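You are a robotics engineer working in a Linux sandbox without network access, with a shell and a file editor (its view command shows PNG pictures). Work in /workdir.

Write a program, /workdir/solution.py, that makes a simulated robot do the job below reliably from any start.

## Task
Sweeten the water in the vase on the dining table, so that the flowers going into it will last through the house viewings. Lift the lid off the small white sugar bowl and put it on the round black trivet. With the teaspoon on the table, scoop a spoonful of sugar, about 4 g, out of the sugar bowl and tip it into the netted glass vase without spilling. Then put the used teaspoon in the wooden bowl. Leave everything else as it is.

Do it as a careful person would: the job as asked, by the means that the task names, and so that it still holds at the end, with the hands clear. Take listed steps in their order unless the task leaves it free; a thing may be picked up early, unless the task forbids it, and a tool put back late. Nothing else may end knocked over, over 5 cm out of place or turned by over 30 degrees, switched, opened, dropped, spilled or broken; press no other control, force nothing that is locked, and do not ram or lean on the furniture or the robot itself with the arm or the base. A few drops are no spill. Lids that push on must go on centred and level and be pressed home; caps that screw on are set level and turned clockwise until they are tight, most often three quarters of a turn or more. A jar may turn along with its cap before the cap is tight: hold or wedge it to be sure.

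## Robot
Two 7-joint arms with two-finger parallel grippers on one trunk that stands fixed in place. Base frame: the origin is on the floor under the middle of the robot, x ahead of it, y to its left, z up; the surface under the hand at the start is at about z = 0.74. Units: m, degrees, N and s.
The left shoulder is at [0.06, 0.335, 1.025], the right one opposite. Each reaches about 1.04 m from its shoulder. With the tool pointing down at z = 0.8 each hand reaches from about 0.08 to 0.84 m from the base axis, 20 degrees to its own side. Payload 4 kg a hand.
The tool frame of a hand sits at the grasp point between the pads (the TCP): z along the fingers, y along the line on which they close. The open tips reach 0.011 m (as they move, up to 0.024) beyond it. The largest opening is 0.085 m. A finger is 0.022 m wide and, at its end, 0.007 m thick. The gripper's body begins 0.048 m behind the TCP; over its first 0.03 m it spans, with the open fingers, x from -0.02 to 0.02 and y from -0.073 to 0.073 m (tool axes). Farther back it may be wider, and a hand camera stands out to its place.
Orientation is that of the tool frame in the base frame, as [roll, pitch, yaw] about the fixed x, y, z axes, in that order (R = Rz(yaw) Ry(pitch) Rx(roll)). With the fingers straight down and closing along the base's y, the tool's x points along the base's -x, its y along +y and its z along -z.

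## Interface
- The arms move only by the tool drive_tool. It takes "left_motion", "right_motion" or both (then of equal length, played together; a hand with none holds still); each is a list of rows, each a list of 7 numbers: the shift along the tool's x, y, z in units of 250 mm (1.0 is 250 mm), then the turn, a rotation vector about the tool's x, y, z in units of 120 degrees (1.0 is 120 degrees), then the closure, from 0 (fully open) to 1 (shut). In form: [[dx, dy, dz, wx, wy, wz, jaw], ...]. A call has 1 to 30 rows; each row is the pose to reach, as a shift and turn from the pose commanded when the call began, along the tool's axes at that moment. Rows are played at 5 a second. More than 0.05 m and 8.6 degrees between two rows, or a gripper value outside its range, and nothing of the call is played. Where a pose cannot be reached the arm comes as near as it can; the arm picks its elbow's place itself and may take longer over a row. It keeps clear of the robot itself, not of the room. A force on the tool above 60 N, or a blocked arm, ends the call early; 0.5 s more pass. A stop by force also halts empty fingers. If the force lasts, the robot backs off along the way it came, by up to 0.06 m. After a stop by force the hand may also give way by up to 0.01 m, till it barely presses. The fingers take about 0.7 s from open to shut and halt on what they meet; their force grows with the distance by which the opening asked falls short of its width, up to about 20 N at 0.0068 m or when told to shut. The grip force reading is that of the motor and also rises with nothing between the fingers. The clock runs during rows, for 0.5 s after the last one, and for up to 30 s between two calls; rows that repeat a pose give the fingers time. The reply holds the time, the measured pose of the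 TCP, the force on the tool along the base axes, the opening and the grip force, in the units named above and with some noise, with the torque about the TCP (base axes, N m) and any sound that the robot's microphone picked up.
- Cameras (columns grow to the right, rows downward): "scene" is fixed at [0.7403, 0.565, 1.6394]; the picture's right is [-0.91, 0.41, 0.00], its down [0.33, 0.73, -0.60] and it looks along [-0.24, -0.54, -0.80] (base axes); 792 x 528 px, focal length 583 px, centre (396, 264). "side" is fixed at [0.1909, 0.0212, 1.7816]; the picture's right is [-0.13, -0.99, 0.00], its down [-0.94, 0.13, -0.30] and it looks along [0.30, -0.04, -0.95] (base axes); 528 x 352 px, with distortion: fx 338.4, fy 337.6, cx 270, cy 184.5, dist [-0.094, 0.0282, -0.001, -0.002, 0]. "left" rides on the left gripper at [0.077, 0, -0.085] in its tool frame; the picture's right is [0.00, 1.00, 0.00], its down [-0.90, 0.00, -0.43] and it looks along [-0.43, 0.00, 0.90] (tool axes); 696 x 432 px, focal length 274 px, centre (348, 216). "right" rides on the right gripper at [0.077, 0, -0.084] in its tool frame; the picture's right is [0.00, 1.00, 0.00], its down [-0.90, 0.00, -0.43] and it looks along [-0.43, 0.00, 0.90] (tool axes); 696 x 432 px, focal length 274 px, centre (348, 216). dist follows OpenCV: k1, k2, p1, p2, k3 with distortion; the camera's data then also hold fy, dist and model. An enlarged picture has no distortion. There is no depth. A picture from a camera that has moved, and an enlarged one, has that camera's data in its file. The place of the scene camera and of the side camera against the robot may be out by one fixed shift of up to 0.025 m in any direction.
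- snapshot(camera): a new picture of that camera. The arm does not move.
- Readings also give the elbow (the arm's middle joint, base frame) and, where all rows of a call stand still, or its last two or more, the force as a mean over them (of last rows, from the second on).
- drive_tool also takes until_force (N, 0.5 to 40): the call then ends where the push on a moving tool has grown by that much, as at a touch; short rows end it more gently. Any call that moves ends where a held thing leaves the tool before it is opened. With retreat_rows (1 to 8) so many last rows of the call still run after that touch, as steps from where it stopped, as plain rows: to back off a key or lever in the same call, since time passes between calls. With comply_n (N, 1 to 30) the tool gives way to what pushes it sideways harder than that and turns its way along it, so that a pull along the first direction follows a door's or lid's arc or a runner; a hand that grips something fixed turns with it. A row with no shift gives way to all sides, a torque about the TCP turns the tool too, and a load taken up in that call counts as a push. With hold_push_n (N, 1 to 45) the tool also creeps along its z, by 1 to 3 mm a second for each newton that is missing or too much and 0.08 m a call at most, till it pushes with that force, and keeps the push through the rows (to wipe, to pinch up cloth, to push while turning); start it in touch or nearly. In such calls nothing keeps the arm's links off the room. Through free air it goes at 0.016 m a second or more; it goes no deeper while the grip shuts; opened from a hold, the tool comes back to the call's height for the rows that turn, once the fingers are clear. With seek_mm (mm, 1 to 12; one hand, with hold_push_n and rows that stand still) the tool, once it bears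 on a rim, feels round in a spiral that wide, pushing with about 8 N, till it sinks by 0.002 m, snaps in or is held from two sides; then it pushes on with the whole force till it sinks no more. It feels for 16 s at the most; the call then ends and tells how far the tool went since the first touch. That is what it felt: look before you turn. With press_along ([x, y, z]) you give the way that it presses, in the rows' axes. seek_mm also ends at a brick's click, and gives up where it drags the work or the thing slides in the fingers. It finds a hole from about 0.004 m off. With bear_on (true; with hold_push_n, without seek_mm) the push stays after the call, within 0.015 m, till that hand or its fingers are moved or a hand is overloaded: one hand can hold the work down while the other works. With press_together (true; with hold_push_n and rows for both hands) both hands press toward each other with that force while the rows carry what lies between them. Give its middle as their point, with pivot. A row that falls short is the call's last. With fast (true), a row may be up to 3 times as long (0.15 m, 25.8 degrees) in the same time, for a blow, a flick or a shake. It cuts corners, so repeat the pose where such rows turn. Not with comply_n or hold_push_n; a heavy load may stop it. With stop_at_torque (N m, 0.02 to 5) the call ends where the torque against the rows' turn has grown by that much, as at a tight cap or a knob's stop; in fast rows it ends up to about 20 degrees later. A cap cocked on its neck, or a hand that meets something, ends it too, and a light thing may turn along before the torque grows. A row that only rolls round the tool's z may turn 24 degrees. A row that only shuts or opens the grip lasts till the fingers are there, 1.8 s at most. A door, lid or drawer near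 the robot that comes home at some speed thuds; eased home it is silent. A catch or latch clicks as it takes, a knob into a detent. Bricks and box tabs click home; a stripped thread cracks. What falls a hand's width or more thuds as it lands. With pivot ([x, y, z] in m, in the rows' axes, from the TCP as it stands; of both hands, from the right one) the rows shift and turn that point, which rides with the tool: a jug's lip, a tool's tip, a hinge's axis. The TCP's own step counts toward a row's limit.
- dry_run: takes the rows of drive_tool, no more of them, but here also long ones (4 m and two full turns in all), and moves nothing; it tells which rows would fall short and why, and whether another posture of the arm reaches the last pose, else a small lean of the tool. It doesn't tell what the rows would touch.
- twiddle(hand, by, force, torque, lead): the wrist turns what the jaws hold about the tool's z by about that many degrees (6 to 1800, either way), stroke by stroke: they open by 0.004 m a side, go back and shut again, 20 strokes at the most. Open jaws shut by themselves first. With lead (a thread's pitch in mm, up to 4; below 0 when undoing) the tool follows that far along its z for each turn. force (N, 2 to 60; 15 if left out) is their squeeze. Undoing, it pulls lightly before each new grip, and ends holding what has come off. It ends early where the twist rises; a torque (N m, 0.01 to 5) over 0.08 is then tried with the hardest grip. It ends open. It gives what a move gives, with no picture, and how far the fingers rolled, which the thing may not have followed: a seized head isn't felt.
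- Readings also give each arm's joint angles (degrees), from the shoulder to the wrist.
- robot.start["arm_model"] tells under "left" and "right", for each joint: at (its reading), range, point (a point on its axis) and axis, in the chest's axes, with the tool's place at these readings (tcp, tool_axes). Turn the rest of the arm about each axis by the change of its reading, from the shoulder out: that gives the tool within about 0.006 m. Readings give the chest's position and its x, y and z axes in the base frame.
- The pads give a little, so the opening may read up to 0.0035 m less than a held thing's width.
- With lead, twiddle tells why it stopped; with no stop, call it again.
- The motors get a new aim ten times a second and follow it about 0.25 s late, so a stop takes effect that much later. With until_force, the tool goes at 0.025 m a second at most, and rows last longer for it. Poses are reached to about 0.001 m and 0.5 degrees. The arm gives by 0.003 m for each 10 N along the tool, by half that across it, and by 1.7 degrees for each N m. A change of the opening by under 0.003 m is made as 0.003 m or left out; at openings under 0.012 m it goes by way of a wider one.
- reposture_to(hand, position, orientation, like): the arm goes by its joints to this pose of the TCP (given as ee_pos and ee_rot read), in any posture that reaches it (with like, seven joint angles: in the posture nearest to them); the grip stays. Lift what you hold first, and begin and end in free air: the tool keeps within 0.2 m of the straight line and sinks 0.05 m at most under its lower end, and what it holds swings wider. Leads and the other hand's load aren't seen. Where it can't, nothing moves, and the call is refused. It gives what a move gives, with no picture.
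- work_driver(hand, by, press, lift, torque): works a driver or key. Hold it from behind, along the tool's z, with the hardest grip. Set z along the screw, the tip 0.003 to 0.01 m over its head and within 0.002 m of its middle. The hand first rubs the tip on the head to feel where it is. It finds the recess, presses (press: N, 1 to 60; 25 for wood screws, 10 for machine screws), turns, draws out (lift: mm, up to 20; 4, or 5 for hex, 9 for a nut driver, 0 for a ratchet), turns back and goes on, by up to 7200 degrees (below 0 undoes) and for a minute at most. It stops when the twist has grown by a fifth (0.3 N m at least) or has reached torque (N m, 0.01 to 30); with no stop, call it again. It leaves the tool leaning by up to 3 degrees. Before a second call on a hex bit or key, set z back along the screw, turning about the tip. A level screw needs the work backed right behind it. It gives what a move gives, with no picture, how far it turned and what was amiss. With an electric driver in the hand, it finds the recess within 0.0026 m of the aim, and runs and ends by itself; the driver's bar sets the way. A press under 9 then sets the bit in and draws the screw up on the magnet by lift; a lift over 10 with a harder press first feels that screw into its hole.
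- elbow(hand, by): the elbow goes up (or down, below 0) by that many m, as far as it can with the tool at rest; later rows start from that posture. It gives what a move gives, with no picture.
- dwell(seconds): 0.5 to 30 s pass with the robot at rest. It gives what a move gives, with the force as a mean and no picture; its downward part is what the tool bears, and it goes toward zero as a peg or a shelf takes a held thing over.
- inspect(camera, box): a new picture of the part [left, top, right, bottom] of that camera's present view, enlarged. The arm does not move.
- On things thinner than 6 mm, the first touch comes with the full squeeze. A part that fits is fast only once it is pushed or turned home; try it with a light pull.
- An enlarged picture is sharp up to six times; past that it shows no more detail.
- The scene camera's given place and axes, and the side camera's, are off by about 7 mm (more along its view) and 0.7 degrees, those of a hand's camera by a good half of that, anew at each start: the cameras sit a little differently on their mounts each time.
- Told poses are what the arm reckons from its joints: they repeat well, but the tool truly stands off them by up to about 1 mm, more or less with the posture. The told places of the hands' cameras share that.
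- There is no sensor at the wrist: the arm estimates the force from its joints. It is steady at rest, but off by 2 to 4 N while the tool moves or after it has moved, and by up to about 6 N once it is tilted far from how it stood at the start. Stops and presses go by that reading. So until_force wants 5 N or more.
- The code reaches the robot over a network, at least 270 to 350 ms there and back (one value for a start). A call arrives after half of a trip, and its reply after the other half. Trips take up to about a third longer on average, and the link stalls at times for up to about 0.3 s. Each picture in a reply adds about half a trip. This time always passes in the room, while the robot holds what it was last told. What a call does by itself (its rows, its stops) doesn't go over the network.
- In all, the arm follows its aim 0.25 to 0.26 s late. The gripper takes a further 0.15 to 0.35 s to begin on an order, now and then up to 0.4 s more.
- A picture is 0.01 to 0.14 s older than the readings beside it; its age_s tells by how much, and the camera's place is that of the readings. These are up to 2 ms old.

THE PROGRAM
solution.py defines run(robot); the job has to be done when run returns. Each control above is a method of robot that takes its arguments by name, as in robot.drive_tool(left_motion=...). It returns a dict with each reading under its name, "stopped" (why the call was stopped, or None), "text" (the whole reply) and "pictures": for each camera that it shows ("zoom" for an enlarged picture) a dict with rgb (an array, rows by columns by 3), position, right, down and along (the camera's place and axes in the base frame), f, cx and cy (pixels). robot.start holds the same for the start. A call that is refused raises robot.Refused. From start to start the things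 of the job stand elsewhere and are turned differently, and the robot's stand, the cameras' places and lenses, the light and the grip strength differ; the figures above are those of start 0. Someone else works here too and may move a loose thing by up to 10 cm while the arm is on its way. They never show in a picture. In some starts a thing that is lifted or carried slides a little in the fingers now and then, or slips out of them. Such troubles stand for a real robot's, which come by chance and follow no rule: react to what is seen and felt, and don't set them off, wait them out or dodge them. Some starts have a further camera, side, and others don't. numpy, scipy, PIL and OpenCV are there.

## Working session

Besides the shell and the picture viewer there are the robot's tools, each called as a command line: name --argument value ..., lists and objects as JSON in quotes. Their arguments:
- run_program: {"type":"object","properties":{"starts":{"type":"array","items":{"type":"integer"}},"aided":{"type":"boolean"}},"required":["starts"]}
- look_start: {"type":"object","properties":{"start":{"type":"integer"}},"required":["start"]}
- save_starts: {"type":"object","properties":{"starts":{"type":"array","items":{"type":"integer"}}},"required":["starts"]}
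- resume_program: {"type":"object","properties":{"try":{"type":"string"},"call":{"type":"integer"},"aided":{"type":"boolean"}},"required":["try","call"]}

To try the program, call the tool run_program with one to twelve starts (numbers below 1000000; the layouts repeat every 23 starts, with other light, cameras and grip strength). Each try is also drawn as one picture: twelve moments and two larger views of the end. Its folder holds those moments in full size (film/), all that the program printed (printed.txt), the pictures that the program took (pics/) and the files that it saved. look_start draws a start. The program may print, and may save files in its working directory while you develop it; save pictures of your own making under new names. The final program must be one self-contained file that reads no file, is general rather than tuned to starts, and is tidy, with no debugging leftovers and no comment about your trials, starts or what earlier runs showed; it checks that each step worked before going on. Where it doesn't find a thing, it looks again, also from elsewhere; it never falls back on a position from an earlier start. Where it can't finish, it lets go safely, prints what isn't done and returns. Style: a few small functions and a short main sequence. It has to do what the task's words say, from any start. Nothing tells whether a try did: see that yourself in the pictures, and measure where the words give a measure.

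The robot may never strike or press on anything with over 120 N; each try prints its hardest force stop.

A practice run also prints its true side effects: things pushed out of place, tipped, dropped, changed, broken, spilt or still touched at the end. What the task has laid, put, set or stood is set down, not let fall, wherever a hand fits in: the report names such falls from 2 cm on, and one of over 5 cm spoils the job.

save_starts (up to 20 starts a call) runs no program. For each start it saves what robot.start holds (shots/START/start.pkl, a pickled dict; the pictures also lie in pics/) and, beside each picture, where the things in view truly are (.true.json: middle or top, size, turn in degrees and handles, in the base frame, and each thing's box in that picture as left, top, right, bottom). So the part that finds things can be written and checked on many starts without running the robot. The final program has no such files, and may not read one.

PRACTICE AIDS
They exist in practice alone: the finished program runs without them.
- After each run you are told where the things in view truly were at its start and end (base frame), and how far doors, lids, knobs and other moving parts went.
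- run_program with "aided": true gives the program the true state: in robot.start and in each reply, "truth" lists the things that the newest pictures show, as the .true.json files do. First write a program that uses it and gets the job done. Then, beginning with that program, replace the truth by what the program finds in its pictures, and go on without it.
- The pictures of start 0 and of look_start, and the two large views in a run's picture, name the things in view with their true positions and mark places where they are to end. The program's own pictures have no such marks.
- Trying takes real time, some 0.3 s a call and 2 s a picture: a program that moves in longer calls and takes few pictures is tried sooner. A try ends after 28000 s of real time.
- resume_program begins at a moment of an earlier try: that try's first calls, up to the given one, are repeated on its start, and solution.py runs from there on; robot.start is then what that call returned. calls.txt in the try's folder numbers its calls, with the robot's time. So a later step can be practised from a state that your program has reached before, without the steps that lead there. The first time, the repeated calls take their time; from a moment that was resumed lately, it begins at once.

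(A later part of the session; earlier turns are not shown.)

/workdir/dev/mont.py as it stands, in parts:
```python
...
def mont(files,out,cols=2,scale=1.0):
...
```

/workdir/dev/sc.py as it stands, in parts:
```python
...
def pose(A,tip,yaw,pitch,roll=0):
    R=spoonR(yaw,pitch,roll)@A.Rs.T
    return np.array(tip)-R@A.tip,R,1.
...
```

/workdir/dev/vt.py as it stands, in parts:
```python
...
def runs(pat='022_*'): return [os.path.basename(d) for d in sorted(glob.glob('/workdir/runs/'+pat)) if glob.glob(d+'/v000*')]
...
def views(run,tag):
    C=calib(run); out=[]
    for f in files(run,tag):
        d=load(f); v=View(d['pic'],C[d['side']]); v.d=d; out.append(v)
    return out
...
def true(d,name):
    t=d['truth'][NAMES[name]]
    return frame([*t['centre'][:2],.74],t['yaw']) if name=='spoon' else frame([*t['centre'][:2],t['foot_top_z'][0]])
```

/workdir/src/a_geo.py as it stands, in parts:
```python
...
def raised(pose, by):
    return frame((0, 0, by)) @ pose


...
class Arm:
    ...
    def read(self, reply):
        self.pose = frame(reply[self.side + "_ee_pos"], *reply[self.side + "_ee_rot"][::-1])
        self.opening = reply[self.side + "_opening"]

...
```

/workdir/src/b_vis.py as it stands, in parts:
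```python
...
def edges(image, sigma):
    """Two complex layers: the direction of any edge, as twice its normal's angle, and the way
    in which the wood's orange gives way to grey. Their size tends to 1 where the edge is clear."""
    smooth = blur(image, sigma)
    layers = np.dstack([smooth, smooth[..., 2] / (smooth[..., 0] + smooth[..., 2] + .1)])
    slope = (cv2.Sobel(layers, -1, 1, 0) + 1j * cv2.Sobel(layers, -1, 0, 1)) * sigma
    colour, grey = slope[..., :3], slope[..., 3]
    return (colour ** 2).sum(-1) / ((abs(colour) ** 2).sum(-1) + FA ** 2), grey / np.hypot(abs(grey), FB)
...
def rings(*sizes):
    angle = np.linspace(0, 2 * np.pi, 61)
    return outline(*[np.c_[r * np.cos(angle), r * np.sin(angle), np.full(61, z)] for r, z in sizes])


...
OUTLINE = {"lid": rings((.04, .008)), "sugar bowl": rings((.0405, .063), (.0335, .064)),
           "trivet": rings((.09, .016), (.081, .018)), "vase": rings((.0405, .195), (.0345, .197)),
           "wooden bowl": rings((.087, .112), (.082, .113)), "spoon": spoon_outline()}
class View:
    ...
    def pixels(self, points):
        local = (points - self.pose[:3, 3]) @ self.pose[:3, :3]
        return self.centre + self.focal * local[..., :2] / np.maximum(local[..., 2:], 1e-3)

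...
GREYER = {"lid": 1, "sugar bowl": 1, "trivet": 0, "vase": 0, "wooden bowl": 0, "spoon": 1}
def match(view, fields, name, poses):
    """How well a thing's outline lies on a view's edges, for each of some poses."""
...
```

```bash
cd /workdir && cat src/c_steps.py && cat dev/stub.py
```

```text
# The spoon's frame lies under its middle on the table, x toward its tip.
TIP, HOLLOW = frame((.07, 0, .009)), frame((.047, 0, .009))
# The tool's pose in the frames of the lid and of the spoon. The shut pads' lower corner bears the handle.
KNOB_GRIP = tool((0, 0, .032), 0, 30) @ frame((0, 0, -.017))
UPRIGHT_GRIP = tool((0, 0, .026), 0, 0)
HANDLE_GRIP = tool((-.029, 0, .0006), 0, 60) @ frame((.011, 0, -.0238))


def spoon_at(place, heading, ahead, up, pitch, roll=0, point=TIP):
    """The spoon's pose with one of its points ahead of and above a place."""
    return place @ frame(yaw=heading) @ frame((ahead, 0, up), 0, pitch, roll) @ inv(point)


def from_above(place, heading):
    down = frame(place[:3, 3], heading)
    yield [raised(down, .045), down]


def as_it_lies(place, heading):
    return from_above(place, bearing(place[:3, 0]))


def onto_trivet(trivet, heading):
    return from_above(raised(trivet, SIZE["trivet"][1]), heading)


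def scooping(bowl, heading):
    """Down to the floor, along it and up the far wall; then a tilt back settles the heap over the bowl."""
    keys = [(.055, .11, 25), (.015, .08, 40), (.01, .05, 50), (.002, .025, 60), (.003, .0095, 61), (.012, .0095, 54),
            (.022, .0105, 47), (.03, .017, 39), (.034, .025, 32), (.035, .035, 25), (.034, .045, 18), (.031, .057, 9),
            (.027, .07, 1), (.023, .1, -5), (.023, .11, -15), (.023, .12, -5)]
    yield [spoon_at(bowl, heading, *key) for key in keys]


def pouring(vase, heading):
    keys = [(-.03, .24, -5, 0), (0, .218, -4, 0), (0, .213, 10, 40), (0, .213, 20, 60), (0, .213, 25, 100)]
    for way in (1, -1):
        yield [spoon_at(vase, heading, ahead, up, pitch, way * roll, HOLLOW) for ahead, up, pitch, roll in keys]


def laying(bowl, heading):
    yield [spoon_at(bowl, heading, .038, up, 38) for up in (.13, .018)]


def park(arm):
    arm.move(at_least(arm.pose, 1.05))
    arm.swing(tool((.38, SHOULDER[arm.side][1], 1.25), 0, 30))


def approach(arm, things, name, plan, **how):
    """Hover at the start of the easiest path until the thing is seen to lie where the path expects it.
    Return the path, trued up."""
    for _ in range(4):
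        place = things[name]
        ease, path = arm.easiest(things, name, plan)
        print(name, arm.side, 'ease', round(ease, 2), 'heading', round(bearing(path[0][:3, 0])))
        arm.travel(path[0] @ arm.grip, things, **how)
        locate(arm, name, things)
        miss = offset(place, things[name])
        if norm(miss[:3]) < .012 and norm(miss[3:]) < 10:
            return [things[name] @ inv(place) @ pose for pose in path]
        print('  moved', np.round(miss, 3))
    raise Trouble(f"the {name} is not where it was seen")


def close_on(arm, name, least, most):
    arm.fingers(1)
    if not least < arm.opening < most:
        raise Trouble(f"the fingers missed the {name}")
    arm.held = name


def release(arm, jaw):
    arm.held = None
    arm.fingers(jaw)
    arm.move(raised(arm.pose, .05), step=.015)


def move_lid(arm, other, things):
    if not arm.held:
        arm.grip = KNOB_GRIP
        _, down = approach(arm, things, "lid", from_above, jaw=.45)
        arm.carry(down, step=.015)
        close_on(arm, "lid", .014, .026)
        arm.carry(raised(down, .03), step=.01)
    del things["lid"]
    _, down = approach(arm, things, "trivet", onto_trivet)
    things["lid"] = frame(down[:3, 3])
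    arm.carry(raised(down, .01), step=.015)
    arm.carry(raised(down, -.006), step=.003, until_force=6)
    release(arm, .45)
    locate(arm, "lid", things)
    if apart(things["lid"], things["trivet"]) > .04:
        raise Trouble("the lid is not on the trivet")
    park(arm)


def turn_spoon(arm, things, heading):
    """Turn the spoon, barely lifted, to a heading."""
    def turning(spoon, _):
        ahead = arm.ahead(spoon)
        for flip in (0, 180):
            start, end = ((yaw + flip - ahead + 180) % 360 - 180 for yaw in (bearing(spoon[:3, 0]), heading))
            path = [frame(spoon[:3, 3] + (0, 0, .004), ahead + yaw) for yaw in np.linspace(start, end, 4)]
            yield [raised(path[0], .05), *path]

    arm.grip = UPRIGHT_GRIP
    _, *path = approach(arm, things, "spoon", turning, jaw=.3)
    arm.carry(raised(path[0], .012), jaw=.7, step=.015)
    arm.carry(raised(path[0], -.004), until_force=10)
    close_on(arm, "spoon", .003, .011)
    arm.carry(*path, raised(path[-1], -.004))
    things["spoon"] = frame(things["spoon"][:3, 3], heading)
    release(arm, .7)


def take_spoon(arm, other, things):
    arm.grip = HANDLE_GRIP
    if arm.easiest(things, "spoon", as_it_lies)[0] < .3:
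        _, (_, laid) = arm.easiest(things, "spoon", from_above)
        turner = min(arm, other, key=lambda one: norm(laid[:3, 3] - SHOULDER[one.side]))
        turn_spoon(turner, things, bearing(laid[:3, 0]))
        if turner is other:
            park(other)
        arm.grip = HANDLE_GRIP
    _, spoon = approach(arm, things, "spoon", as_it_lies, jaw=.3)
    # Pressing the handle's flat end onto the table lays the spoon level.
    press = spoon @ frame((-.026, 0, .0016))
    arm.carry(raised(press, .04), jaw=1)
    arm.carry(raised(press, .007), step=.015)
    arm.carry(raised(press, -.004), step=.0015, until_force=5)
    print('touch', round((arm.pose[2, 3] - (press @ arm.grip)[2, 3]) * 1000, 1))
    arm.carry(raised(press, .008))
    arm.carry(raised(spoon, .012), jaw=.72)
    arm.carry(spoon, step=.005)
    close_on(arm, "spoon", .006, .011)
    arm.carry(raised(spoon, .03), step=.01)
    measure_grip(arm)


def scoop(arm, things):
    path = approach(arm, things, "sugar bowl", scooping)
    measure_grip(arm)
    arm.carry(path[1], step=.015, turn=6)
    arm.carry(*path[2:-3], step=.007, turn=4.5)
    arm.carry(*path[-3:], step=.012, turn=4)
    return measure_fill(arm)


def pour(arm, things):
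    path = approach(arm, things, "vase", pouring, step=.02, turn=4)
    arm.carry(*path[1:], path[-1], step=.012, turn=6)
    arm.carry(path[2], path[0], step=.02)
    measure_fill(arm)


def sweeten(arm, other, things):
    if not arm.held:
        take_spoon(arm, other, things)
    scoop(arm, things)
    pour(arm, things)


def put_away(arm, other, things):
    if not arm.held:
        take_spoon(arm, other, things)
    _, down = approach(arm, things, "wooden bowl", laying)
    measure_grip(arm)
    arm.carry(down, step=.015)
    print(TRUTH["teaspoon"]["centre"], TRUTH["teaspoon"]["tilt"])
    release(arm, .75)
    arm.move(raised(arm.pose, .06), jaw=.3)
    arm.camera.look("laid"); print(TRUTH["teaspoon"]["centre"], TRUTH["teaspoon"]["tilt"])
    park(arm)


def ranked(arms, things, grip, plans):
    """Both arms, the one that can follow the plans more easily first; between equals, the nearer one."""
    def merit(arm):
        arm.grip = grip
        return min(.6, *(arm.easiest(things, name, plan)[0] for name, plan in plans.items())), \
            -sum(norm(things[name][:3, 3] - SHOULDER[arm.side]) for name in plans)

    return sorted(arms.values(), key=merit, reverse=True)


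def run(robot):
    arms = {side: Arm(robot, side) for side in SHOULDER}
    things = survey_things(arms)
    for_lid = ranked(arms, things, KNOB_GRIP, {"lid": from_above, "trivet": onto_trivet})
    for_spoon = ranked(arms, things, HANDLE_GRIP, {"spoon": from_above, "sugar bowl": scooping, "vase": pouring, "wooden bowl": laying})
    for step, (arm, other) in ((move_lid, for_lid), (sweeten, for_spoon), (put_away, for_spoon)):
        for attempt in range(4):
            try:
                step(arm, other, things)
                break
            except (Trouble, robot.Refused) as trouble:
                print("TROUBLE", step.__name__, trouble, np.round(arm.pose[:3, 3], 3))
                arm.move(raised(arm.pose, .05), jaw=arm.jaw if arm.held else .3)
                if not arm.held:
                    arm.camera.look("dropped")
                    things["spoon"], things["lid"] = true_place("spoon"), true_place("lid")
                    print(TRUTH["teaspoon"]["centre"], TRUTH["teaspoon"]["tilt"])
        else:
            return

# ---- stub vision: truth, pictures logged
import pickle
NAMES = {"lid": "sugar bowl lid", "sugar bowl": "sugar bowl", "trivet": "trivet", "vase": "netted glass vase", "wooden bowl": "wooden bowl", "spoon": "teaspoon"}
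LOG = []; TRUTH = {}
def note(reply):
    for t in reply.get("truth", []): TRUTH[t["name"]] = t
class Camera:
    def __init__(self, arm):
        self.arm = arm; note(arm.robot.start)
        p = arm.robot.start["pictures"][arm.side]; self.lens = p
        m = np.eye(4); m[:3] = np.array([p["right"], p["down"], p["along"], p["position"]]).T
        self.mount = inv(arm.pose) @ m
    def look(self, tag, at=None, radius=None):
        a = self.arm
        if at is None: r = a.robot.snapshot(camera=a.side)
        else:
            x, y, z, _ = inv(a.pose @ self.mount) @ [*at, 1]; f = self.lens["f"]
            u, v, h = self.lens["cx"] + f * x / z, self.lens["cy"] + f * y / z, f * radius / z
            r = a.robot.inspect(camera=a.side, box=[int(max(0, u - 1.6 * h)), int(max(0, v - h)), int(min(696, u + 1.6 * h)), int(min(432, v + h))])
        note(r); p = dict(list(r["pictures"].values())[0]); p["rgb"] = cv2.imencode(".png", p["rgb"])[1]
        pickle.dump(dict(tag=tag, side=a.side, pic=p, pose=a.pose, grip=a.grip, held=a.held, opening=a.opening, truth=dict(TRUTH), seen=[t["name"] for t in r["truth"]]), open(f"v{len(LOG):03d}_{tag}.pkl", "wb")); LOG.append(tag)
def true_place(name):
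    t = TRUTH[NAMES[name]]
    if name == "spoon": return frame([*t["centre"][:2], TABLE], t["yaw"])
    return frame([*t["centre"][:2], t["foot_top_z"][0]])
def survey_things(arms):
    left, right = arms.values()
    middles = [np.clip(arm.pose[1, 3], *(SHOULDER[arm.side][1] + (-.2, .2) * np.ones(2))) for arm in (left, right)]
    for arm, other, y, out in ((right, left, middles[1], -1), (left, right, middles[0], 1)):
        park(other)
        views = [tool((.55, y + .1 * out, 1.13), -80 * out, 27), tool((.66, y, 1.18), 0, 48), tool((.52, y - .06 * out, 1.13), 75 * out, 30)]
        arm.swing(views[0])
        for pose in views:
            arm.move(pose); arm.camera.look("survey")
    park(left)
    return {n: true_place(n) for n in NAMES}
def locate(arm, name, things):
    arm.camera.look(name.replace(" ", "")); things[name] = true_place(name)
def measure_grip(arm):
    s = arm.pose @ inv(arm.grip); arm.camera.look("grip", (s @ [.02, 0, .009, 1])[:3], .05)
    t = TRUTH["teaspoon"]; c = (s @ [0, 0, .007, 1])[:3]; d = np.array(t["centre"]) - c
    print("  grip d", np.round(s[:3, :3].T @ d * 1000, 1), "tilt", t["tilt"], "pitch", round(-np.degrees(np.arcsin(s[2, 0])), 1), "open", arm.opening)
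def measure_fill(arm):
    s = arm.pose @ inv(arm.grip); arm.camera.look("fill", (s @ [.047, 0, .009, 1])[:3], .03)
    return 1
```

```bash
cd /workdir && cat src/b_vis.py && cat dev/vt.py dev/ds.py /tmp/s.py /tmp/h.py; ls runs
```

```text
def blur(image, sigma):
    return cv2.GaussianBlur(image, (0, 0), sigma)


def sample(layer, pixels):
    return map_coordinates(layer, [pixels[..., 1], pixels[..., 0]], order=1)


def edges(image, sigma):
    """Two complex layers: the direction of any edge, as twice its normal's angle, and the way
    in which the wood's orange gives way to grey. Their size tends to 1 where the edge is clear."""
    smooth = blur(image, sigma)
    layers = np.dstack([smooth, smooth[..., 2] / (smooth[..., 0] + smooth[..., 2] + .1)])
    slope = (cv2.Sobel(layers, -1, 1, 0) + 1j * cv2.Sobel(layers, -1, 0, 1)) * sigma
    colour, grey = slope[..., :3], slope[..., 3]
    return (colour ** 2).sum(-1) / ((abs(colour) ** 2).sum(-1) + FA ** 2), grey / np.hypot(abs(grey), FB)
FA, FB = .25, .15


def outline(*lines):
    """Lines of points, anticlockwise from above, as short strokes: (stroke, end, xyz)."""
    return np.concatenate([np.stack([line[:-1], line[1:]], 1) for line in lines])


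def rings(*sizes):
    angle = np.linspace(0, 2 * np.pi, 61)
    return outline(*[np.c_[r * np.cos(angle), r * np.sin(angle), np.full(61, z)] for r, z in sizes])


def spoon_outline():
    """Both sides of the spoon from the handle's end to the tip, from its half width and height in mm."""
    along, half, high = np.array([
        (-70, 0, 2), (-69.5, 3, 2), (-67, 4.4, 2), (-50, 4.5, 2.3), (-33, 4, 4.5), (0, 3.1, 11), (15, 2.3, 13.5), (22, 2.3, 13),
        (25, 5, 11.3), (28, 9.5, 10.3), (33, 12.8, 9.5), (42, 14.5, 8.7), (52, 13.4, 8.7), (60, 10.7, 9), (66, 6.8, 9.5),
        (69, 3.3, 9.8), (70, 0, 10)]).T / 1000
    steps = np.linspace(0, len(along) - 1, 49)
    side = np.transpose([np.interp(steps, range(len(along)), values) for values in (along, half, high)])
    return outline(side[::-1], side * (1, -1, 1))


OUTLINE = {"lid": rings((.04, .008)), "sugar bowl": rings((.0405, .063), (.0335, .064)),
           "trivet": rings((.09, .016), (.081, .018)), "vase": rings((.0405, .195), (.0345, .197)),
           "wooden bowl": rings((.087, .112), (.082, .113)), "spoon": spoon_outline()}


class View:
    """One picture with its camera's pose."""

    def __init__(self, picture, correction=np.eye(4)):
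        self.image = picture["rgb"].astype(np.float32) / 255
        self.focal, self.centre = picture["f"], np.array([picture["cx"], picture["cy"]]) - .5
        self.told = np.eye(4)
        self.told[:3] = np.transpose([picture[key] for key in ("right", "down", "along", "position")])
        self.pose = self.told @ correction

    def pixels(self, points):
        local = (points - self.pose[:3, 3]) @ self.pose[:3, :3]
        return self.centre + self.focal * local[..., :2] / np.maximum(local[..., 2:], 1e-3)

    def on_table(self, pixels):
        rays = np.c_[(pixels - self.centre) / self.focal, np.ones(len(pixels))] @ self.pose[:3, :3].T
        return self.pose[:3, 3] + rays * (TABLE + .0015 - self.pose[2, 3]) / rays[:, 2:]

    def shows(self, pixels):
        """Which pixels lie in the picture and clear of the open fingers."""
        across, down = np.moveaxis((pixels - self.centre) / self.focal, -1, 0)
        clear = (down < .1 + np.maximum(abs(across) - .6, 0) * .55) | (abs(across) < .3) & (down < .62)
        return clear & (pixels > 3).all(-1) & (pixels < np.array(self.image.shape[1::-1]) - 4).all(-1)


def calibrate(views):
    """How the camera sits off its told mount: the correction that makes the views agree on the table top."""
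    grid = np.mgrid[0:696:4, 0:432:4].reshape(2, -1).T.astype(float)
    pairs = [(one, other, grid[one.shows(grid) & other.shows(other.pixels(one.on_table(grid)))])
             for one, other in permutations(views, 2)]
    scale = np.repeat([.001, .1], 3)

    def mismatch(error):
        for view in views:
            view.pose = view.told @ to_pose(error * scale)
        return np.concatenate([sample(detail[one], pixels) - sample(detail[other], other.pixels(one.on_table(pixels)))
                               for one, other, pixels in pairs] + [error * .02])

    error = np.zeros(6)
    for sigma in (5, 2.5, 1.2):
        detail = {}
        for view in views:
            red = view.image[..., 0].astype(float)
            band = blur(red, sigma) - blur(red, 3 * sigma)
            detail[view] = band / np.sqrt(blur(band ** 2, 4 * sigma) + 4e-5)
        error = least_squares(mismatch, error, loss="cauchy", f_scale=.5, max_nfev=15).x
    mismatch(error)
    return to_pose(error * scale)


def search(views, name, near, reach, cell=.002):
    """How well a thing's outline fits the views at best, within reach of a pose and at its height, and where."""
    strokes = OUTLINE[name]
    side = np.arange(-reach - 50 * cell, reach + 50 * cell, cell)
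    plane = np.dstack([*np.meshgrid(side, side), np.full((len(side),) * 2, strokes[..., 2].mean())]) + near[:3, 3]
    fields = seen = 0
    for view in views:
        pixels = view.pixels(plane).astype(np.float32)
        shown = view.shows(pixels)
        fields += shown * np.array(edges(cv2.remap(blur(view.image, .7), pixels, None, cv2.INTER_LINEAR), 1))
        seen += shown
    fields /= np.sqrt(np.maximum(seen, 1))
    found = []
    for yaw in range(0, 360, 6) if name == "spoon" else [0]:
        flat = (strokes[..., 0] + 1j * strokes[..., 1]) * np.exp(1j * np.radians(yaw)) / cell
        middle, inward = flat.mean(1) + 50.5 + 50.5j, 1j * np.exp(1j * np.angle(flat[:, 1] - flat[:, 0]))
        fit = 0
        for field, wanted in zip(fields, (inward ** 2, inward * GREYER[name])):
            stamp = np.zeros((101, 101), np.complex64)
            np.add.at(stamp, (middle.imag.astype(int), middle.real.astype(int)), wanted / len(strokes))
            fit += (cv2.filter2D(field.real, -1, stamp.real) + cv2.filter2D(field.imag, -1, stamp.imag))[50:-50, 50:-50]
        row, column = np.unravel_index(fit.argmax(), fit.shape)
        found.append((fit.max(), frame(near[:3, 3] + (side[column + 50], side[row + 50], 0), yaw)))
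        if DEBUG is not None: DEBUG.append(fit)
    return max(found, key=lambda one: one[0])
DEBUG = None
GREYER = {"lid": 1, "sugar bowl": 1, "trivet": 0, "vase": 0, "wooden bowl": 0, "spoon": 1}


def match(view, fields, name, poses):
    """How well a thing's outline lies on a view's edges, for each of some poses."""
    points = np.einsum("pij,sej->psei", poses[:, :3, :3], OUTLINE[name]) + poses[:, None, None, :3, 3]
    ends = view.pixels(points)
    inward = -1j * np.exp(1j * np.angle((ends[:, :, 1] - ends[:, :, 0]) @ (1, 1j)))
    direction, grey = (sample(field, ends.mean(2)) for field in fields)
    return (direction / inward ** 2 + GREYER[name] * grey / inward).real.mean(1)


def refine(views, name, pose, slack):
    """Shift and turn a pose, by about the slack (mm and degrees) at most, till the outline fits best."""
    random, scale = np.random.default_rng(0), np.multiply(slack, np.repeat([.001, 1], 3))
    tries = random.normal(size=(600, 6))
    for sigma in (4, 2, 1):
        fields = [edges(view.image, sigma * max(1, view.focal / 600)) for view in views]
        for _ in range(5):
            poses = pose @ to_pose(tries * scale)
            fit = np.mean([match(view, field, name, poses) for view, field in zip(views, fields)], 0)
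            best = tries[np.argsort(PRIOR * (tries ** 2).sum(1) - fit)[:30]]
            tries = random.multivariate_normal(best.mean(0), 1.5 * np.cov(best.T), 200)
    return fit.max(), pose @ to_pose(best.mean(0) * scale)
PRIOR = .003
import sys,time,warnings; warnings.filterwarnings('ignore'); sys.path.insert(0,'/workdir/dev')
from ds import *
exec(open('/workdir/src/a_geo.py').read()+open('/workdir/src/b_vis.py').read())
np.set_printoptions(precision=2,suppress=True,linewidth=170)
import os
def runs(pat='022_*'): return [os.path.basename(d) for d in sorted(glob.glob('/workdir/runs/'+pat)) if glob.glob(d+'/v000*')]
def calib(run,redo=False):
    f=f'/workdir/runs/{run}/calib.pkl'
    if os.path.exists(f) and not redo: return pickle.load(open(f,'rb'))
    D=[load(x) for x in files(run,'survey')]; C={}
    for side in ('left','right'): C[side]=calibrate([View(d['pic']) for d in D if d['side']==side][:3])
    pickle.dump(C,open(f,'wb')); return C
def views(run,tag):
    C=calib(run); out=[]
    for f in files(run,tag):
        d=load(f); v=View(d['pic'],C[d['side']]); v.d=d; out.append(v)
    return out
NAMES = {"lid": "sugar bowl lid", "sugar bowl": "sugar bowl", "trivet": "trivet", "vase": "netted glass vase", "wooden bowl": "wooden bowl", "spoon": "teaspoon"}
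def true(d,name):
    t=d['truth'][NAMES[name]]
    return frame([*t['centre'][:2],.74],t['yaw']) if name=='spoon' else frame([*t['centre'][:2],t['foot_top_z'][0]])
import glob,pickle,cv2,numpy as np,sys
sys.path.insert(0,'/workdir/dev'); from mont import mont
def load(f):
    d=pickle.load(open(f,'rb')); d['pic']['rgb']=cv2.imdecode(d['pic']['rgb'],1); d['file']=f; return d
def files(run,tag='*'): return sorted(glob.glob(f'/workdir/runs/{run}/v*_{tag}.pkl'))
if __name__=='__main__':
    fs=sum([files(sys.argv[3],t) for t in sys.argv[4:]],[]); print([f.split('/')[-1] for f in fs])
    mont([load(f)['pic']['rgb'][...,::-1] for f in fs],'/workdir/m.png',int(sys.argv[1]),float(sys.argv[2]))
exec(open('/workdir/dev/vt.py').read())
def srch(V,name,near,reach):
    global DEBUG
    DEBUG=[]; sc,P=search(V,name,near,reach)
    F=np.max(DEBUG,0); ry,cx=np.unravel_index(F.argmax(),F.shape); F[max(0,ry-25):ry+25,max(0,cx-25):cx+25]=0
    return sc,F.max(),P
for r in runs(sys.argv[1]):
    V=views(r,'survey'); o=r[4:].ljust(8); t=time.time()
    for name,z in (('lid',.798),('trivet',.74),('vase',.74),('wooden bowl',.741),('spoon',.74)):
        sc,s2,P=srch(V,name,frame((.65,.05,z)),.75); e=offset(true(V[0].d,name),P)
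        o+=f"| {name[:4]} {sc:.2f}/{s2:.2f} {norm(e[:2])*1000:3.0f}"+(f" {e[5]:.0f}" if name=='spoon' else ' ')
    print(o,round(time.time()-t))
exec(open('/tmp/s.py').read().split('for r in runs')[0])
for name in sys.argv[2:]:
  print(name)
  for r in runs(sys.argv[1]):
    o=r[4:].ljust(8); t=time.time()
    for v in views(r,name.replace(' ','')):
        T=true(v.d,name); sc,s2,P=srch([v],name,frame(T[:3,3]+(.011,-.007,0)),.13)
        f,P=refine([v],name,P,(2,2,0 if name=='spoon' else 2,0,0,3 if name=='spoon' else 0)); e=offset(T,P)
        o+=f"| {sc:.2f}/{s2:.2f} f{f:.2f} {e[0]*1e3:4.1f} {e[1]*1e3:4.1f} {e[2]*1e3+e[5]:4.1f} "
    print(o,round(time.time()-t,1))
003_start0
004_start0
005_start0
006_start0
007_start0
008_start0
009_start0
010_start0
011_start0
012_start10
012_start11
012_start21
012_start33
013_start10
013_start11
013_start33
014_start21
015_start10
015_start11
015_start33
016_start11
016_start33
017_start21
018_start21
019_start21
020_start21
021_start21
021_start4
021_start6
022_start0
022_start13
022_start15
022_start19
022_start2
022_start20
022_start6
022_start9
```

```bash
cd /workdir && ls runs/022_start0 && python3 dev/ds.py 3 0.75 022_start2 survey lid trivet spoon
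```

```text
calib.pkl
calls.txt
film
film.png
pics
printed.txt
solution.py
v000_survey.pkl
v001_survey.pkl
v002_survey.pkl
v003_survey.pkl
v004_survey.pkl
v005_survey.pkl
v006_lid.pkl
v007_trivet.pkl
v008_lid.pkl
v009_spoon.pkl
v010_spoon.pkl
v011_grip.pkl
v012_sugarbowl.pkl
v013_grip.pkl
v014_fill.pkl
v015_vase.pkl
v016_fill.pkl
v017_woodenbowl.pkl
v018_grip.pkl
v019_laid.pkl
['v000_survey.pkl', 'v001_survey.pkl', 'v002_survey.pkl', 'v003_survey.pkl', 'v004_survey.pkl', 'v005_survey.pkl', 'v006_lid.pkl', 'v008_lid.pkl', 'v007_trivet.pkl', 'v009_spoon.pkl', 'v010_spoon.pkl']
```

View /workdir/m.png

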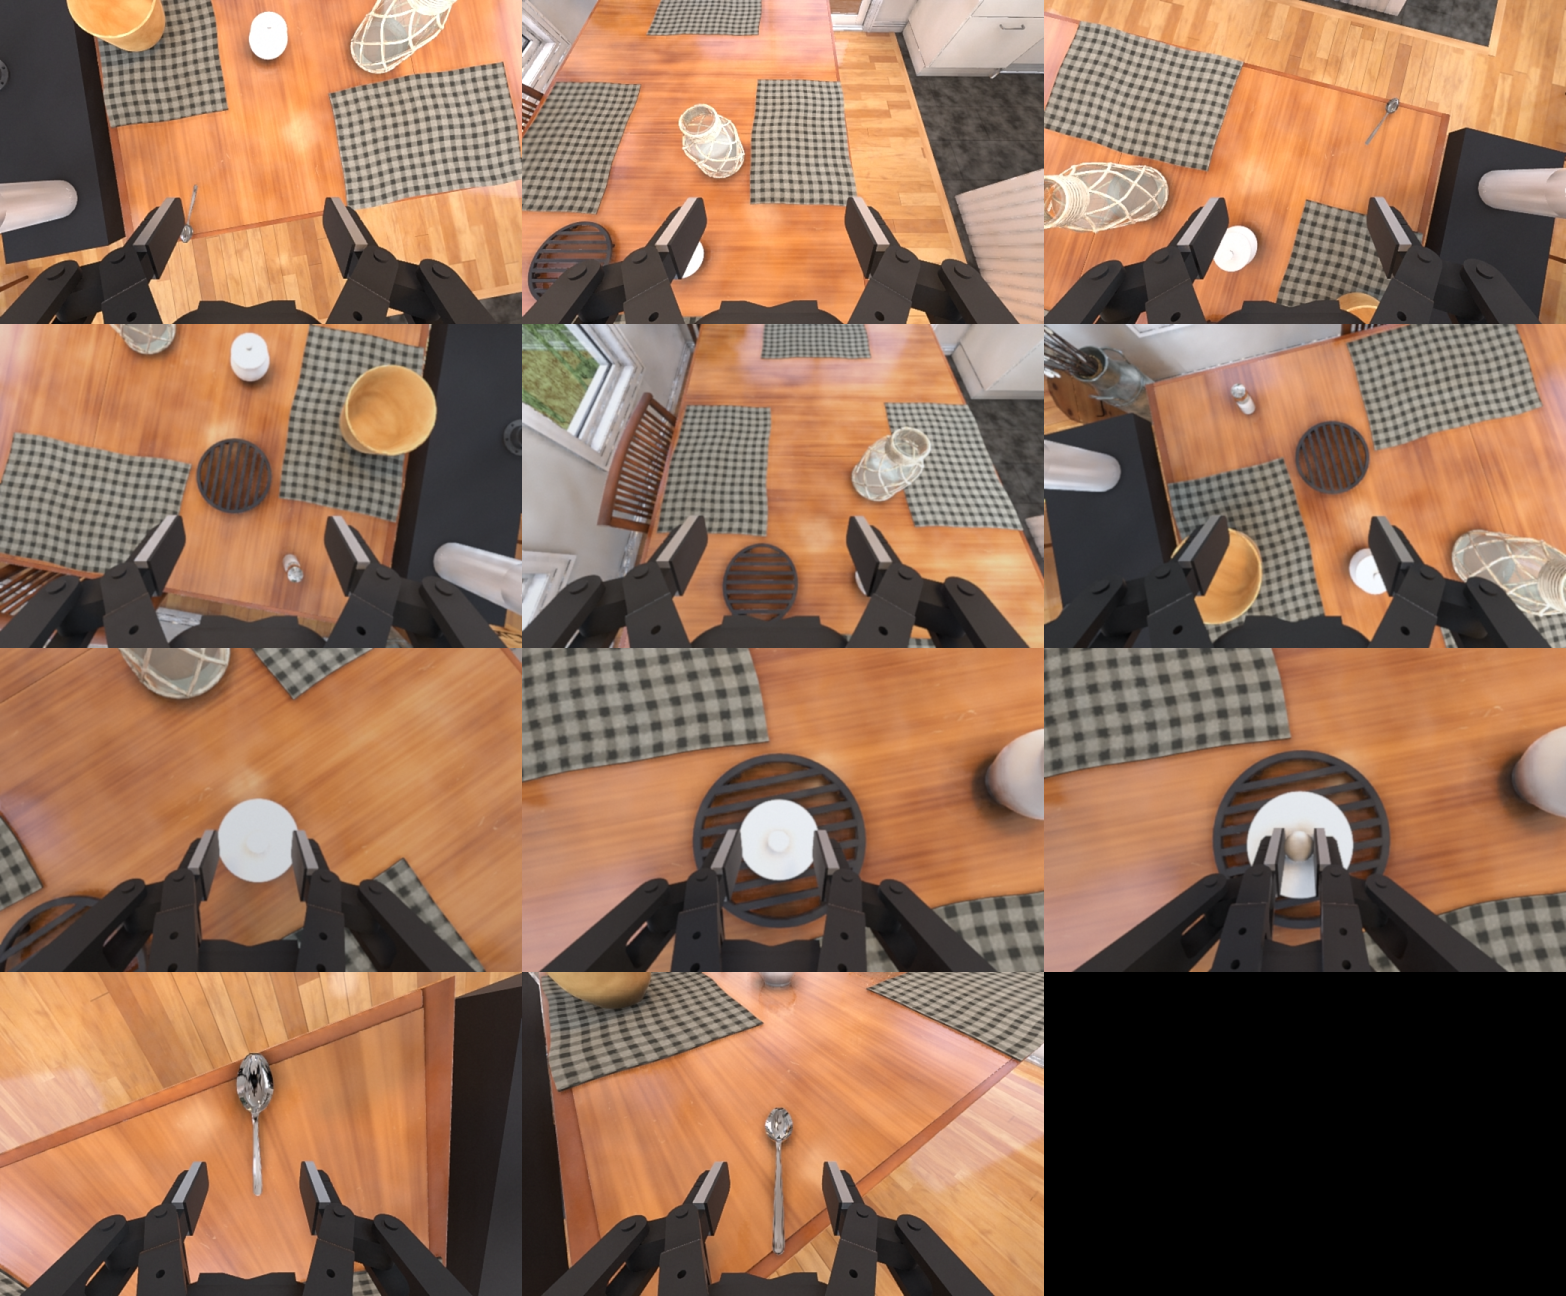

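View /workdir/start0/pics/000_scene.png

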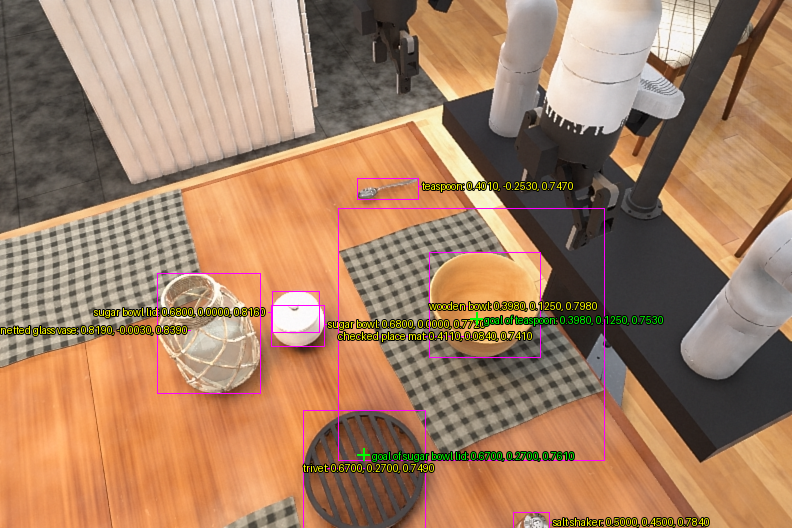

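```bash
cd /workdir && python3 dev/ds.py 3 0.75 022_start0 grip sugarbowl fill vase woodenbowl laid
```

```text
['v011_grip.pkl', 'v013_grip.pkl', 'v018_grip.pkl', 'v012_sugarbowl.pkl', 'v014_fill.pkl', 'v016_fill.pkl', 'v015_vase.pkl', 'v017_woodenbowl.pkl', 'v019_laid.pkl']
```

View /workdir/m.png

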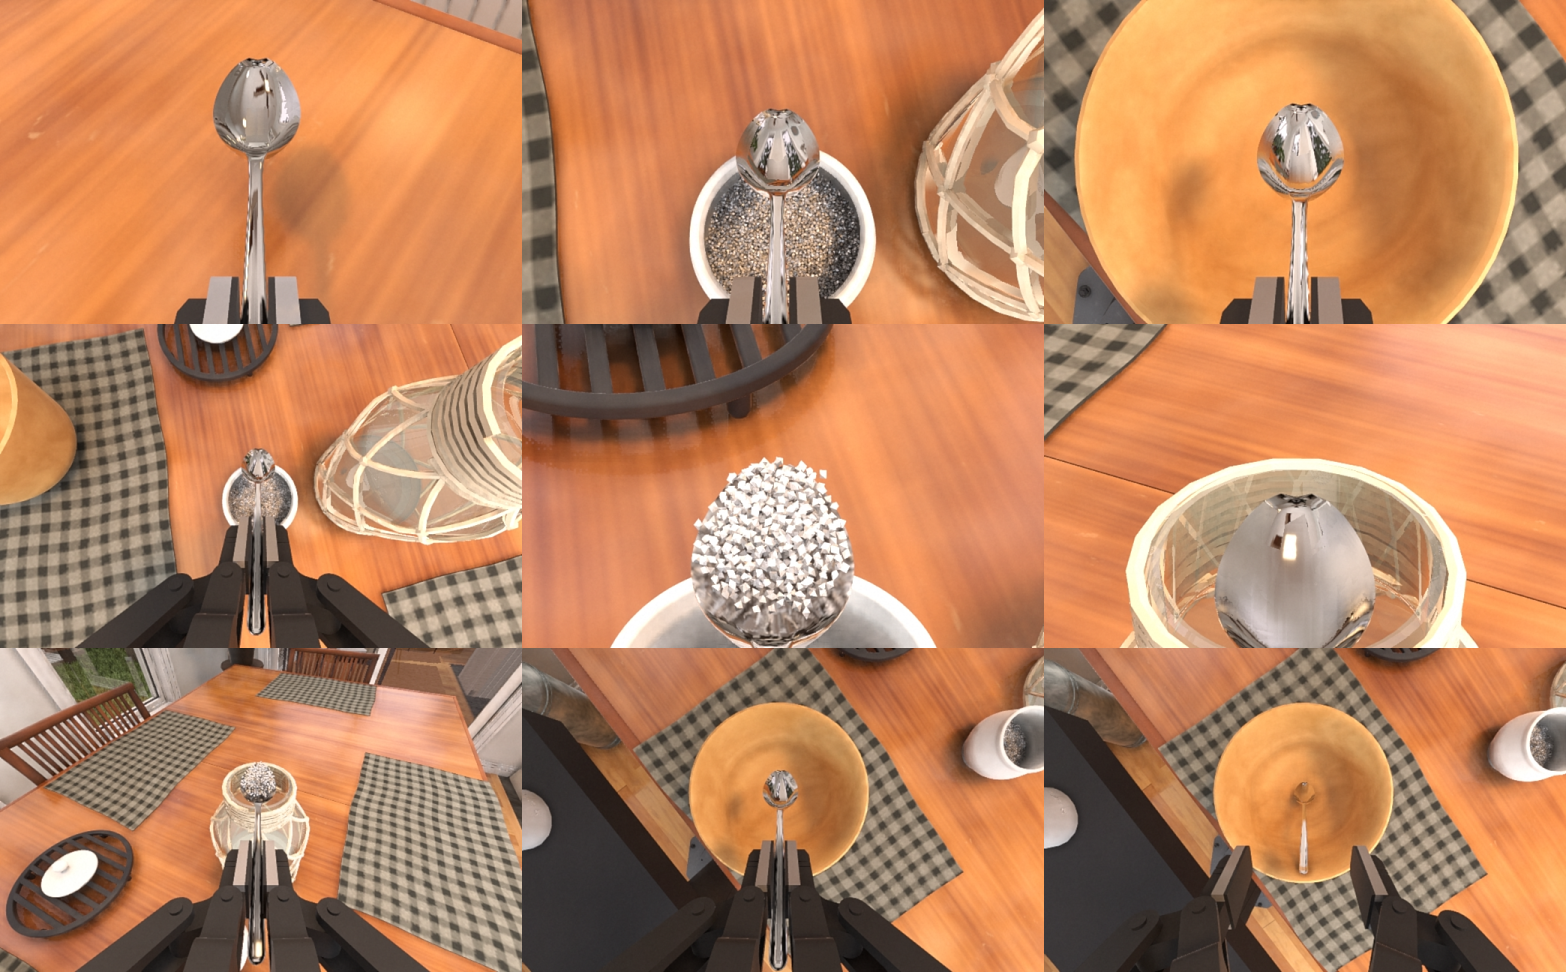

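```bash
cd /workdir && cat > /tmp/ring.py <<'E'
exec(open('/workdir/dev/vt.py').read())
import matplotlib
E
python3 -c "import matplotlib" ; cat > /tmp/ring.py <<'E'
exec(open('/workdir/dev/vt.py').read())
from scipy.ndimage import maximum_filter
for name,tags,R,Z in (('sugar bowl',['sugarbowl'],(.028,.048),(.05,.072)),('vase',['vase'],(.028,.048),(.185,.205)),('wooden bowl',['woodenbowl'],(.075,.095),(.1,.12)),('trivet',['trivet'],(.07,.1),(.005,.025)),('lid',['lid'],(.03,.045),(-.002,.018))):
    rs=np.arange(*R,.0005); zs=np.arange(*Z,.001); A=np.zeros((2,len(rs),len(zs))); n=0
    for r in runs('02[12]_*'):
        if r=='022_start20': continue
        for tag in tags:
            for v in views(r,tag):
                T=true(v.d,name); F=edges(v.image,1); n+=1
                for i,rr in enumerate(rs):
                    OUTLINE['x']=rings((rr,0)); P=np.array([raised(T,z) for z in zs])
                    GREYER['x']=0; a=match(v,F,'x',P); GREYER['x']=1; b=match(v,F,'x',P)-a
                    A[0,i]+=a; A[1,i]+=b
    A/=n; print(name,n)
    for lab,M in (('dir',A[0]),('grey',A[1]),('-grey',-A[1])):
        pk=np.argwhere((M==maximum_filter(M,5))&(M>.5*M.max()))
        print('  ',lab,[(round(rs[i],4),round(zs[j],3),round(M[i,j],2)) for i,j in pk])
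E
python3 /tmp/ring.py
```

```text
sugar bowl 10
   dir [(np.float64(0.0345), np.float64(0.057), np.float64(0.52)), (np.float64(0.042), np.float64(0.055), np.float64(0.47))]
   grey [(np.float64(0.0425), np.float64(0.054), np.float64(0.58)), (np.float64(0.043), np.float64(0.051), np.float64(0.58))]
   -grey [(np.float64(0.0345), np.float64(0.054), np.float64(0.33))]
vase 9
   dir [(np.float64(0.032), np.float64(0.198), np.float64(0.53)), (np.float64(0.0345), np.float64(0.201), np.float64(0.52)), (np.float64(0.036), np.float64(0.194), np.float64(0.6)), (np.float64(0.038), np.float64(0.198), np.float64(0.6))]
   grey [(np.float64(0.0405), np.float64(0.195), np.float64(0.5))]
   -grey [(np.float64(0.0315), np.float64(0.197), np.float64(0.44)), (np.float64(0.0355), np.float64(0.194), np.float64(0.35))]
wooden bowl 9
   dir [(np.float64(0.086), np.float64(0.114), np.float64(0.66)), (np.float64(0.0895), np.float64(0.106), np.float64(0.67)), (np.float64(0.092), np.float64(0.1), np.float64(0.67))]
   grey [(np.float64(0.0905), np.float64(0.119), np.float64(0.01)), (np.float64(0.0945), np.float64(0.119), np.float64(0.02)), (np.float64(0.095), np.float64(0.109), np.float64(0.01))]
   -grey [(np.float64(0.083), np.float64(0.117), np.float64(0.33)), (np.float64(0.0855), np.float64(0.111), np.float64(0.34)), (np.float64(0.086), np.float64(0.119), np.float64(0.25)), (np.float64(0.088), np.float64(0.105), np.float64(0.34)), (np.float64(0.088), np.float64(0.114), np.float64(0.26)), (np.float64(0.09), np.float64(0.1), np.float64(0.33)), (np.float64(0.09), np.float64(0.109), np.float64(0.25)), (np.float64(0.0935), np.float64(0.101), np.float64(0.25))]
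trivet 10
   dir [(np.float64(0.08), np.float64(0.022), np.float64(0.3)), (np.float64(0.0815), np.float64(0.018), np.float64(0.3)), (np.float64(0.09), np.float64(0.016), np.float64(0.58))]
   grey [(np.float64(0.0885), np.float64(0.018), np.float64(0.58))]
   -grey [(np.float64(0.079), np.float64(0.022), np.float64(0.46)), (np.float64(0.08), np.float64(0.019), np.float64(0.46)), (np.float64(0.0835), np.float64(0.009), np.float64(0.46)), (np.float64(0.0845), np.float64(0.006), np.float64(0.46))]
lid 20
   dir [(np.float64(0.0405), np.float64(0.003), np.float64(0.81))]
   grey [(np.float64(0.0405), np.float64(0.006), np.float64(0.67))]
   -grey []Traceback (most recent call last):
  File "<string>", line 1, in <module>
    import matplotlib
ModuleNotFoundError: No module named 'matplotlib'
```

```bash
cd /workdir && cat >> dev/vt.py <<'E'
def draw(v,strokes,pose,box=None,k=4,col=(0,255,0),img=None):
    if img is None: img=cv2.resize((v.image[...,::-1]*255).astype(np.uint8),None,fx=k,fy=k,interpolation=cv2.INTER_CUBIC)
    P=(v.pixels(strokes@pose[:3,:3].T+pose[:3,3])+.5)*k-.5
    for a,b in P: cv2.circle(img,tuple(np.round((a+b)/2*16).astype(int)),16,col,-1,cv2.LINE_AA,4)
    return img,P.reshape(-1,2)
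def crop(img,P,m=30,size=500):
    lo=np.maximum(P.min(0)-m,0).astype(int); hi=(P.max(0)+m).astype(int); c=img[lo[1]:hi[1],lo[0]:hi[0]]
    s=size/max(c.shape[:2]); c=cv2.resize(c,None,fx=s,fy=s,interpolation=cv2.INTER_AREA); o=np.zeros((size,size,3),np.uint8); o[:c.shape[0],:c.shape[1]]=c; return o
E
cat > /tmp/o.py <<'E'
exec(open('/workdir/dev/vt.py').read())
ims=[]
for r in runs('022_*'):
    v=views(r,'grip')[1]; T=true(v.d,'sugar bowl'); print(r,v.d['truth']['sugar bowl'], v.pose[:3,3]-T[:3,3], v.focal)
    img,P=draw(v,rings((.0405,.063),(.0335,.064)),T,k=2); ims.append(crop(img,P,size=390))
mont(ims,'/workdir/m.png',4,1)
E
python3 /tmp/o.py
```

```text
022_start0 {'name': 'sugar bowl', 'centre': [0.68, 0.0, 0.772], 'size': [0.089, 0.089, 0.065], 'yaw': -90.0, 'tilt': 0, 'foot_top_z': [0.74, 0.805]} [-0.   -0.02  0.28] 676.2
022_start13 {'name': 'sugar bowl', 'centre': [0.63, -0.25, 0.772], 'size': [0.089, 0.089, 0.065], 'yaw': -90.0, 'tilt': 0, 'foot_top_z': [0.74, 0.805]} [-0.02  0.02  0.28] 672.3
022_start15 {'name': 'sugar bowl', 'centre': [0.63, 0.0, 0.772], 'size': [0.089, 0.089, 0.065], 'yaw': -90.0, 'tilt': 0, 'foot_top_z': [0.74, 0.805]} [-0.02 -0.02  0.28] 676.2
022_start19 {'name': 'sugar bowl', 'centre': [0.63, -0.1, 0.772], 'size': [0.089, 0.089, 0.065], 'yaw': -90.0, 'tilt': 0, 'foot_top_z': [0.74, 0.805]} [-0.01 -0.03  0.28] 676.2
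022_start2 {'name': 'sugar bowl', 'centre': [0.63, -0.05, 0.772], 'size': [0.089, 0.089, 0.065], 'yaw': -90.0, 'tilt': 0, 'foot_top_z': [0.74, 0.805]} [-0.01 -0.03  0.29] 672.3
022_start20 {'name': 'sugar bowl', 'centre': [0.63, 0.45, 0.772], 'size': [0.089, 0.089, 0.065], 'yaw': -90.0, 'tilt': 0, 'foot_top_z': [0.74, 0.805]} [-0.08 -0.39  0.17] 676.1
022_start6 {'name': 'sugar bowl', 'centre': [0.73, 0.05, 0.772], 'size': [0.089, 0.089, 0.065], 'yaw': -90.0, 'tilt': 0, 'foot_top_z': [0.74, 0.805]} [-0.02  0.02  0.28] 676.2
022_start9 {'name': 'sugar bowl', 'centre': [0.63, -0.1, 0.772], 'size': [0.089, 0.089, 0.065], 'yaw': -90.0, 'tilt': 0, 'foot_top_z': [0.74, 0.805]} [-0.01 -0.03  0.28] 672.3
```

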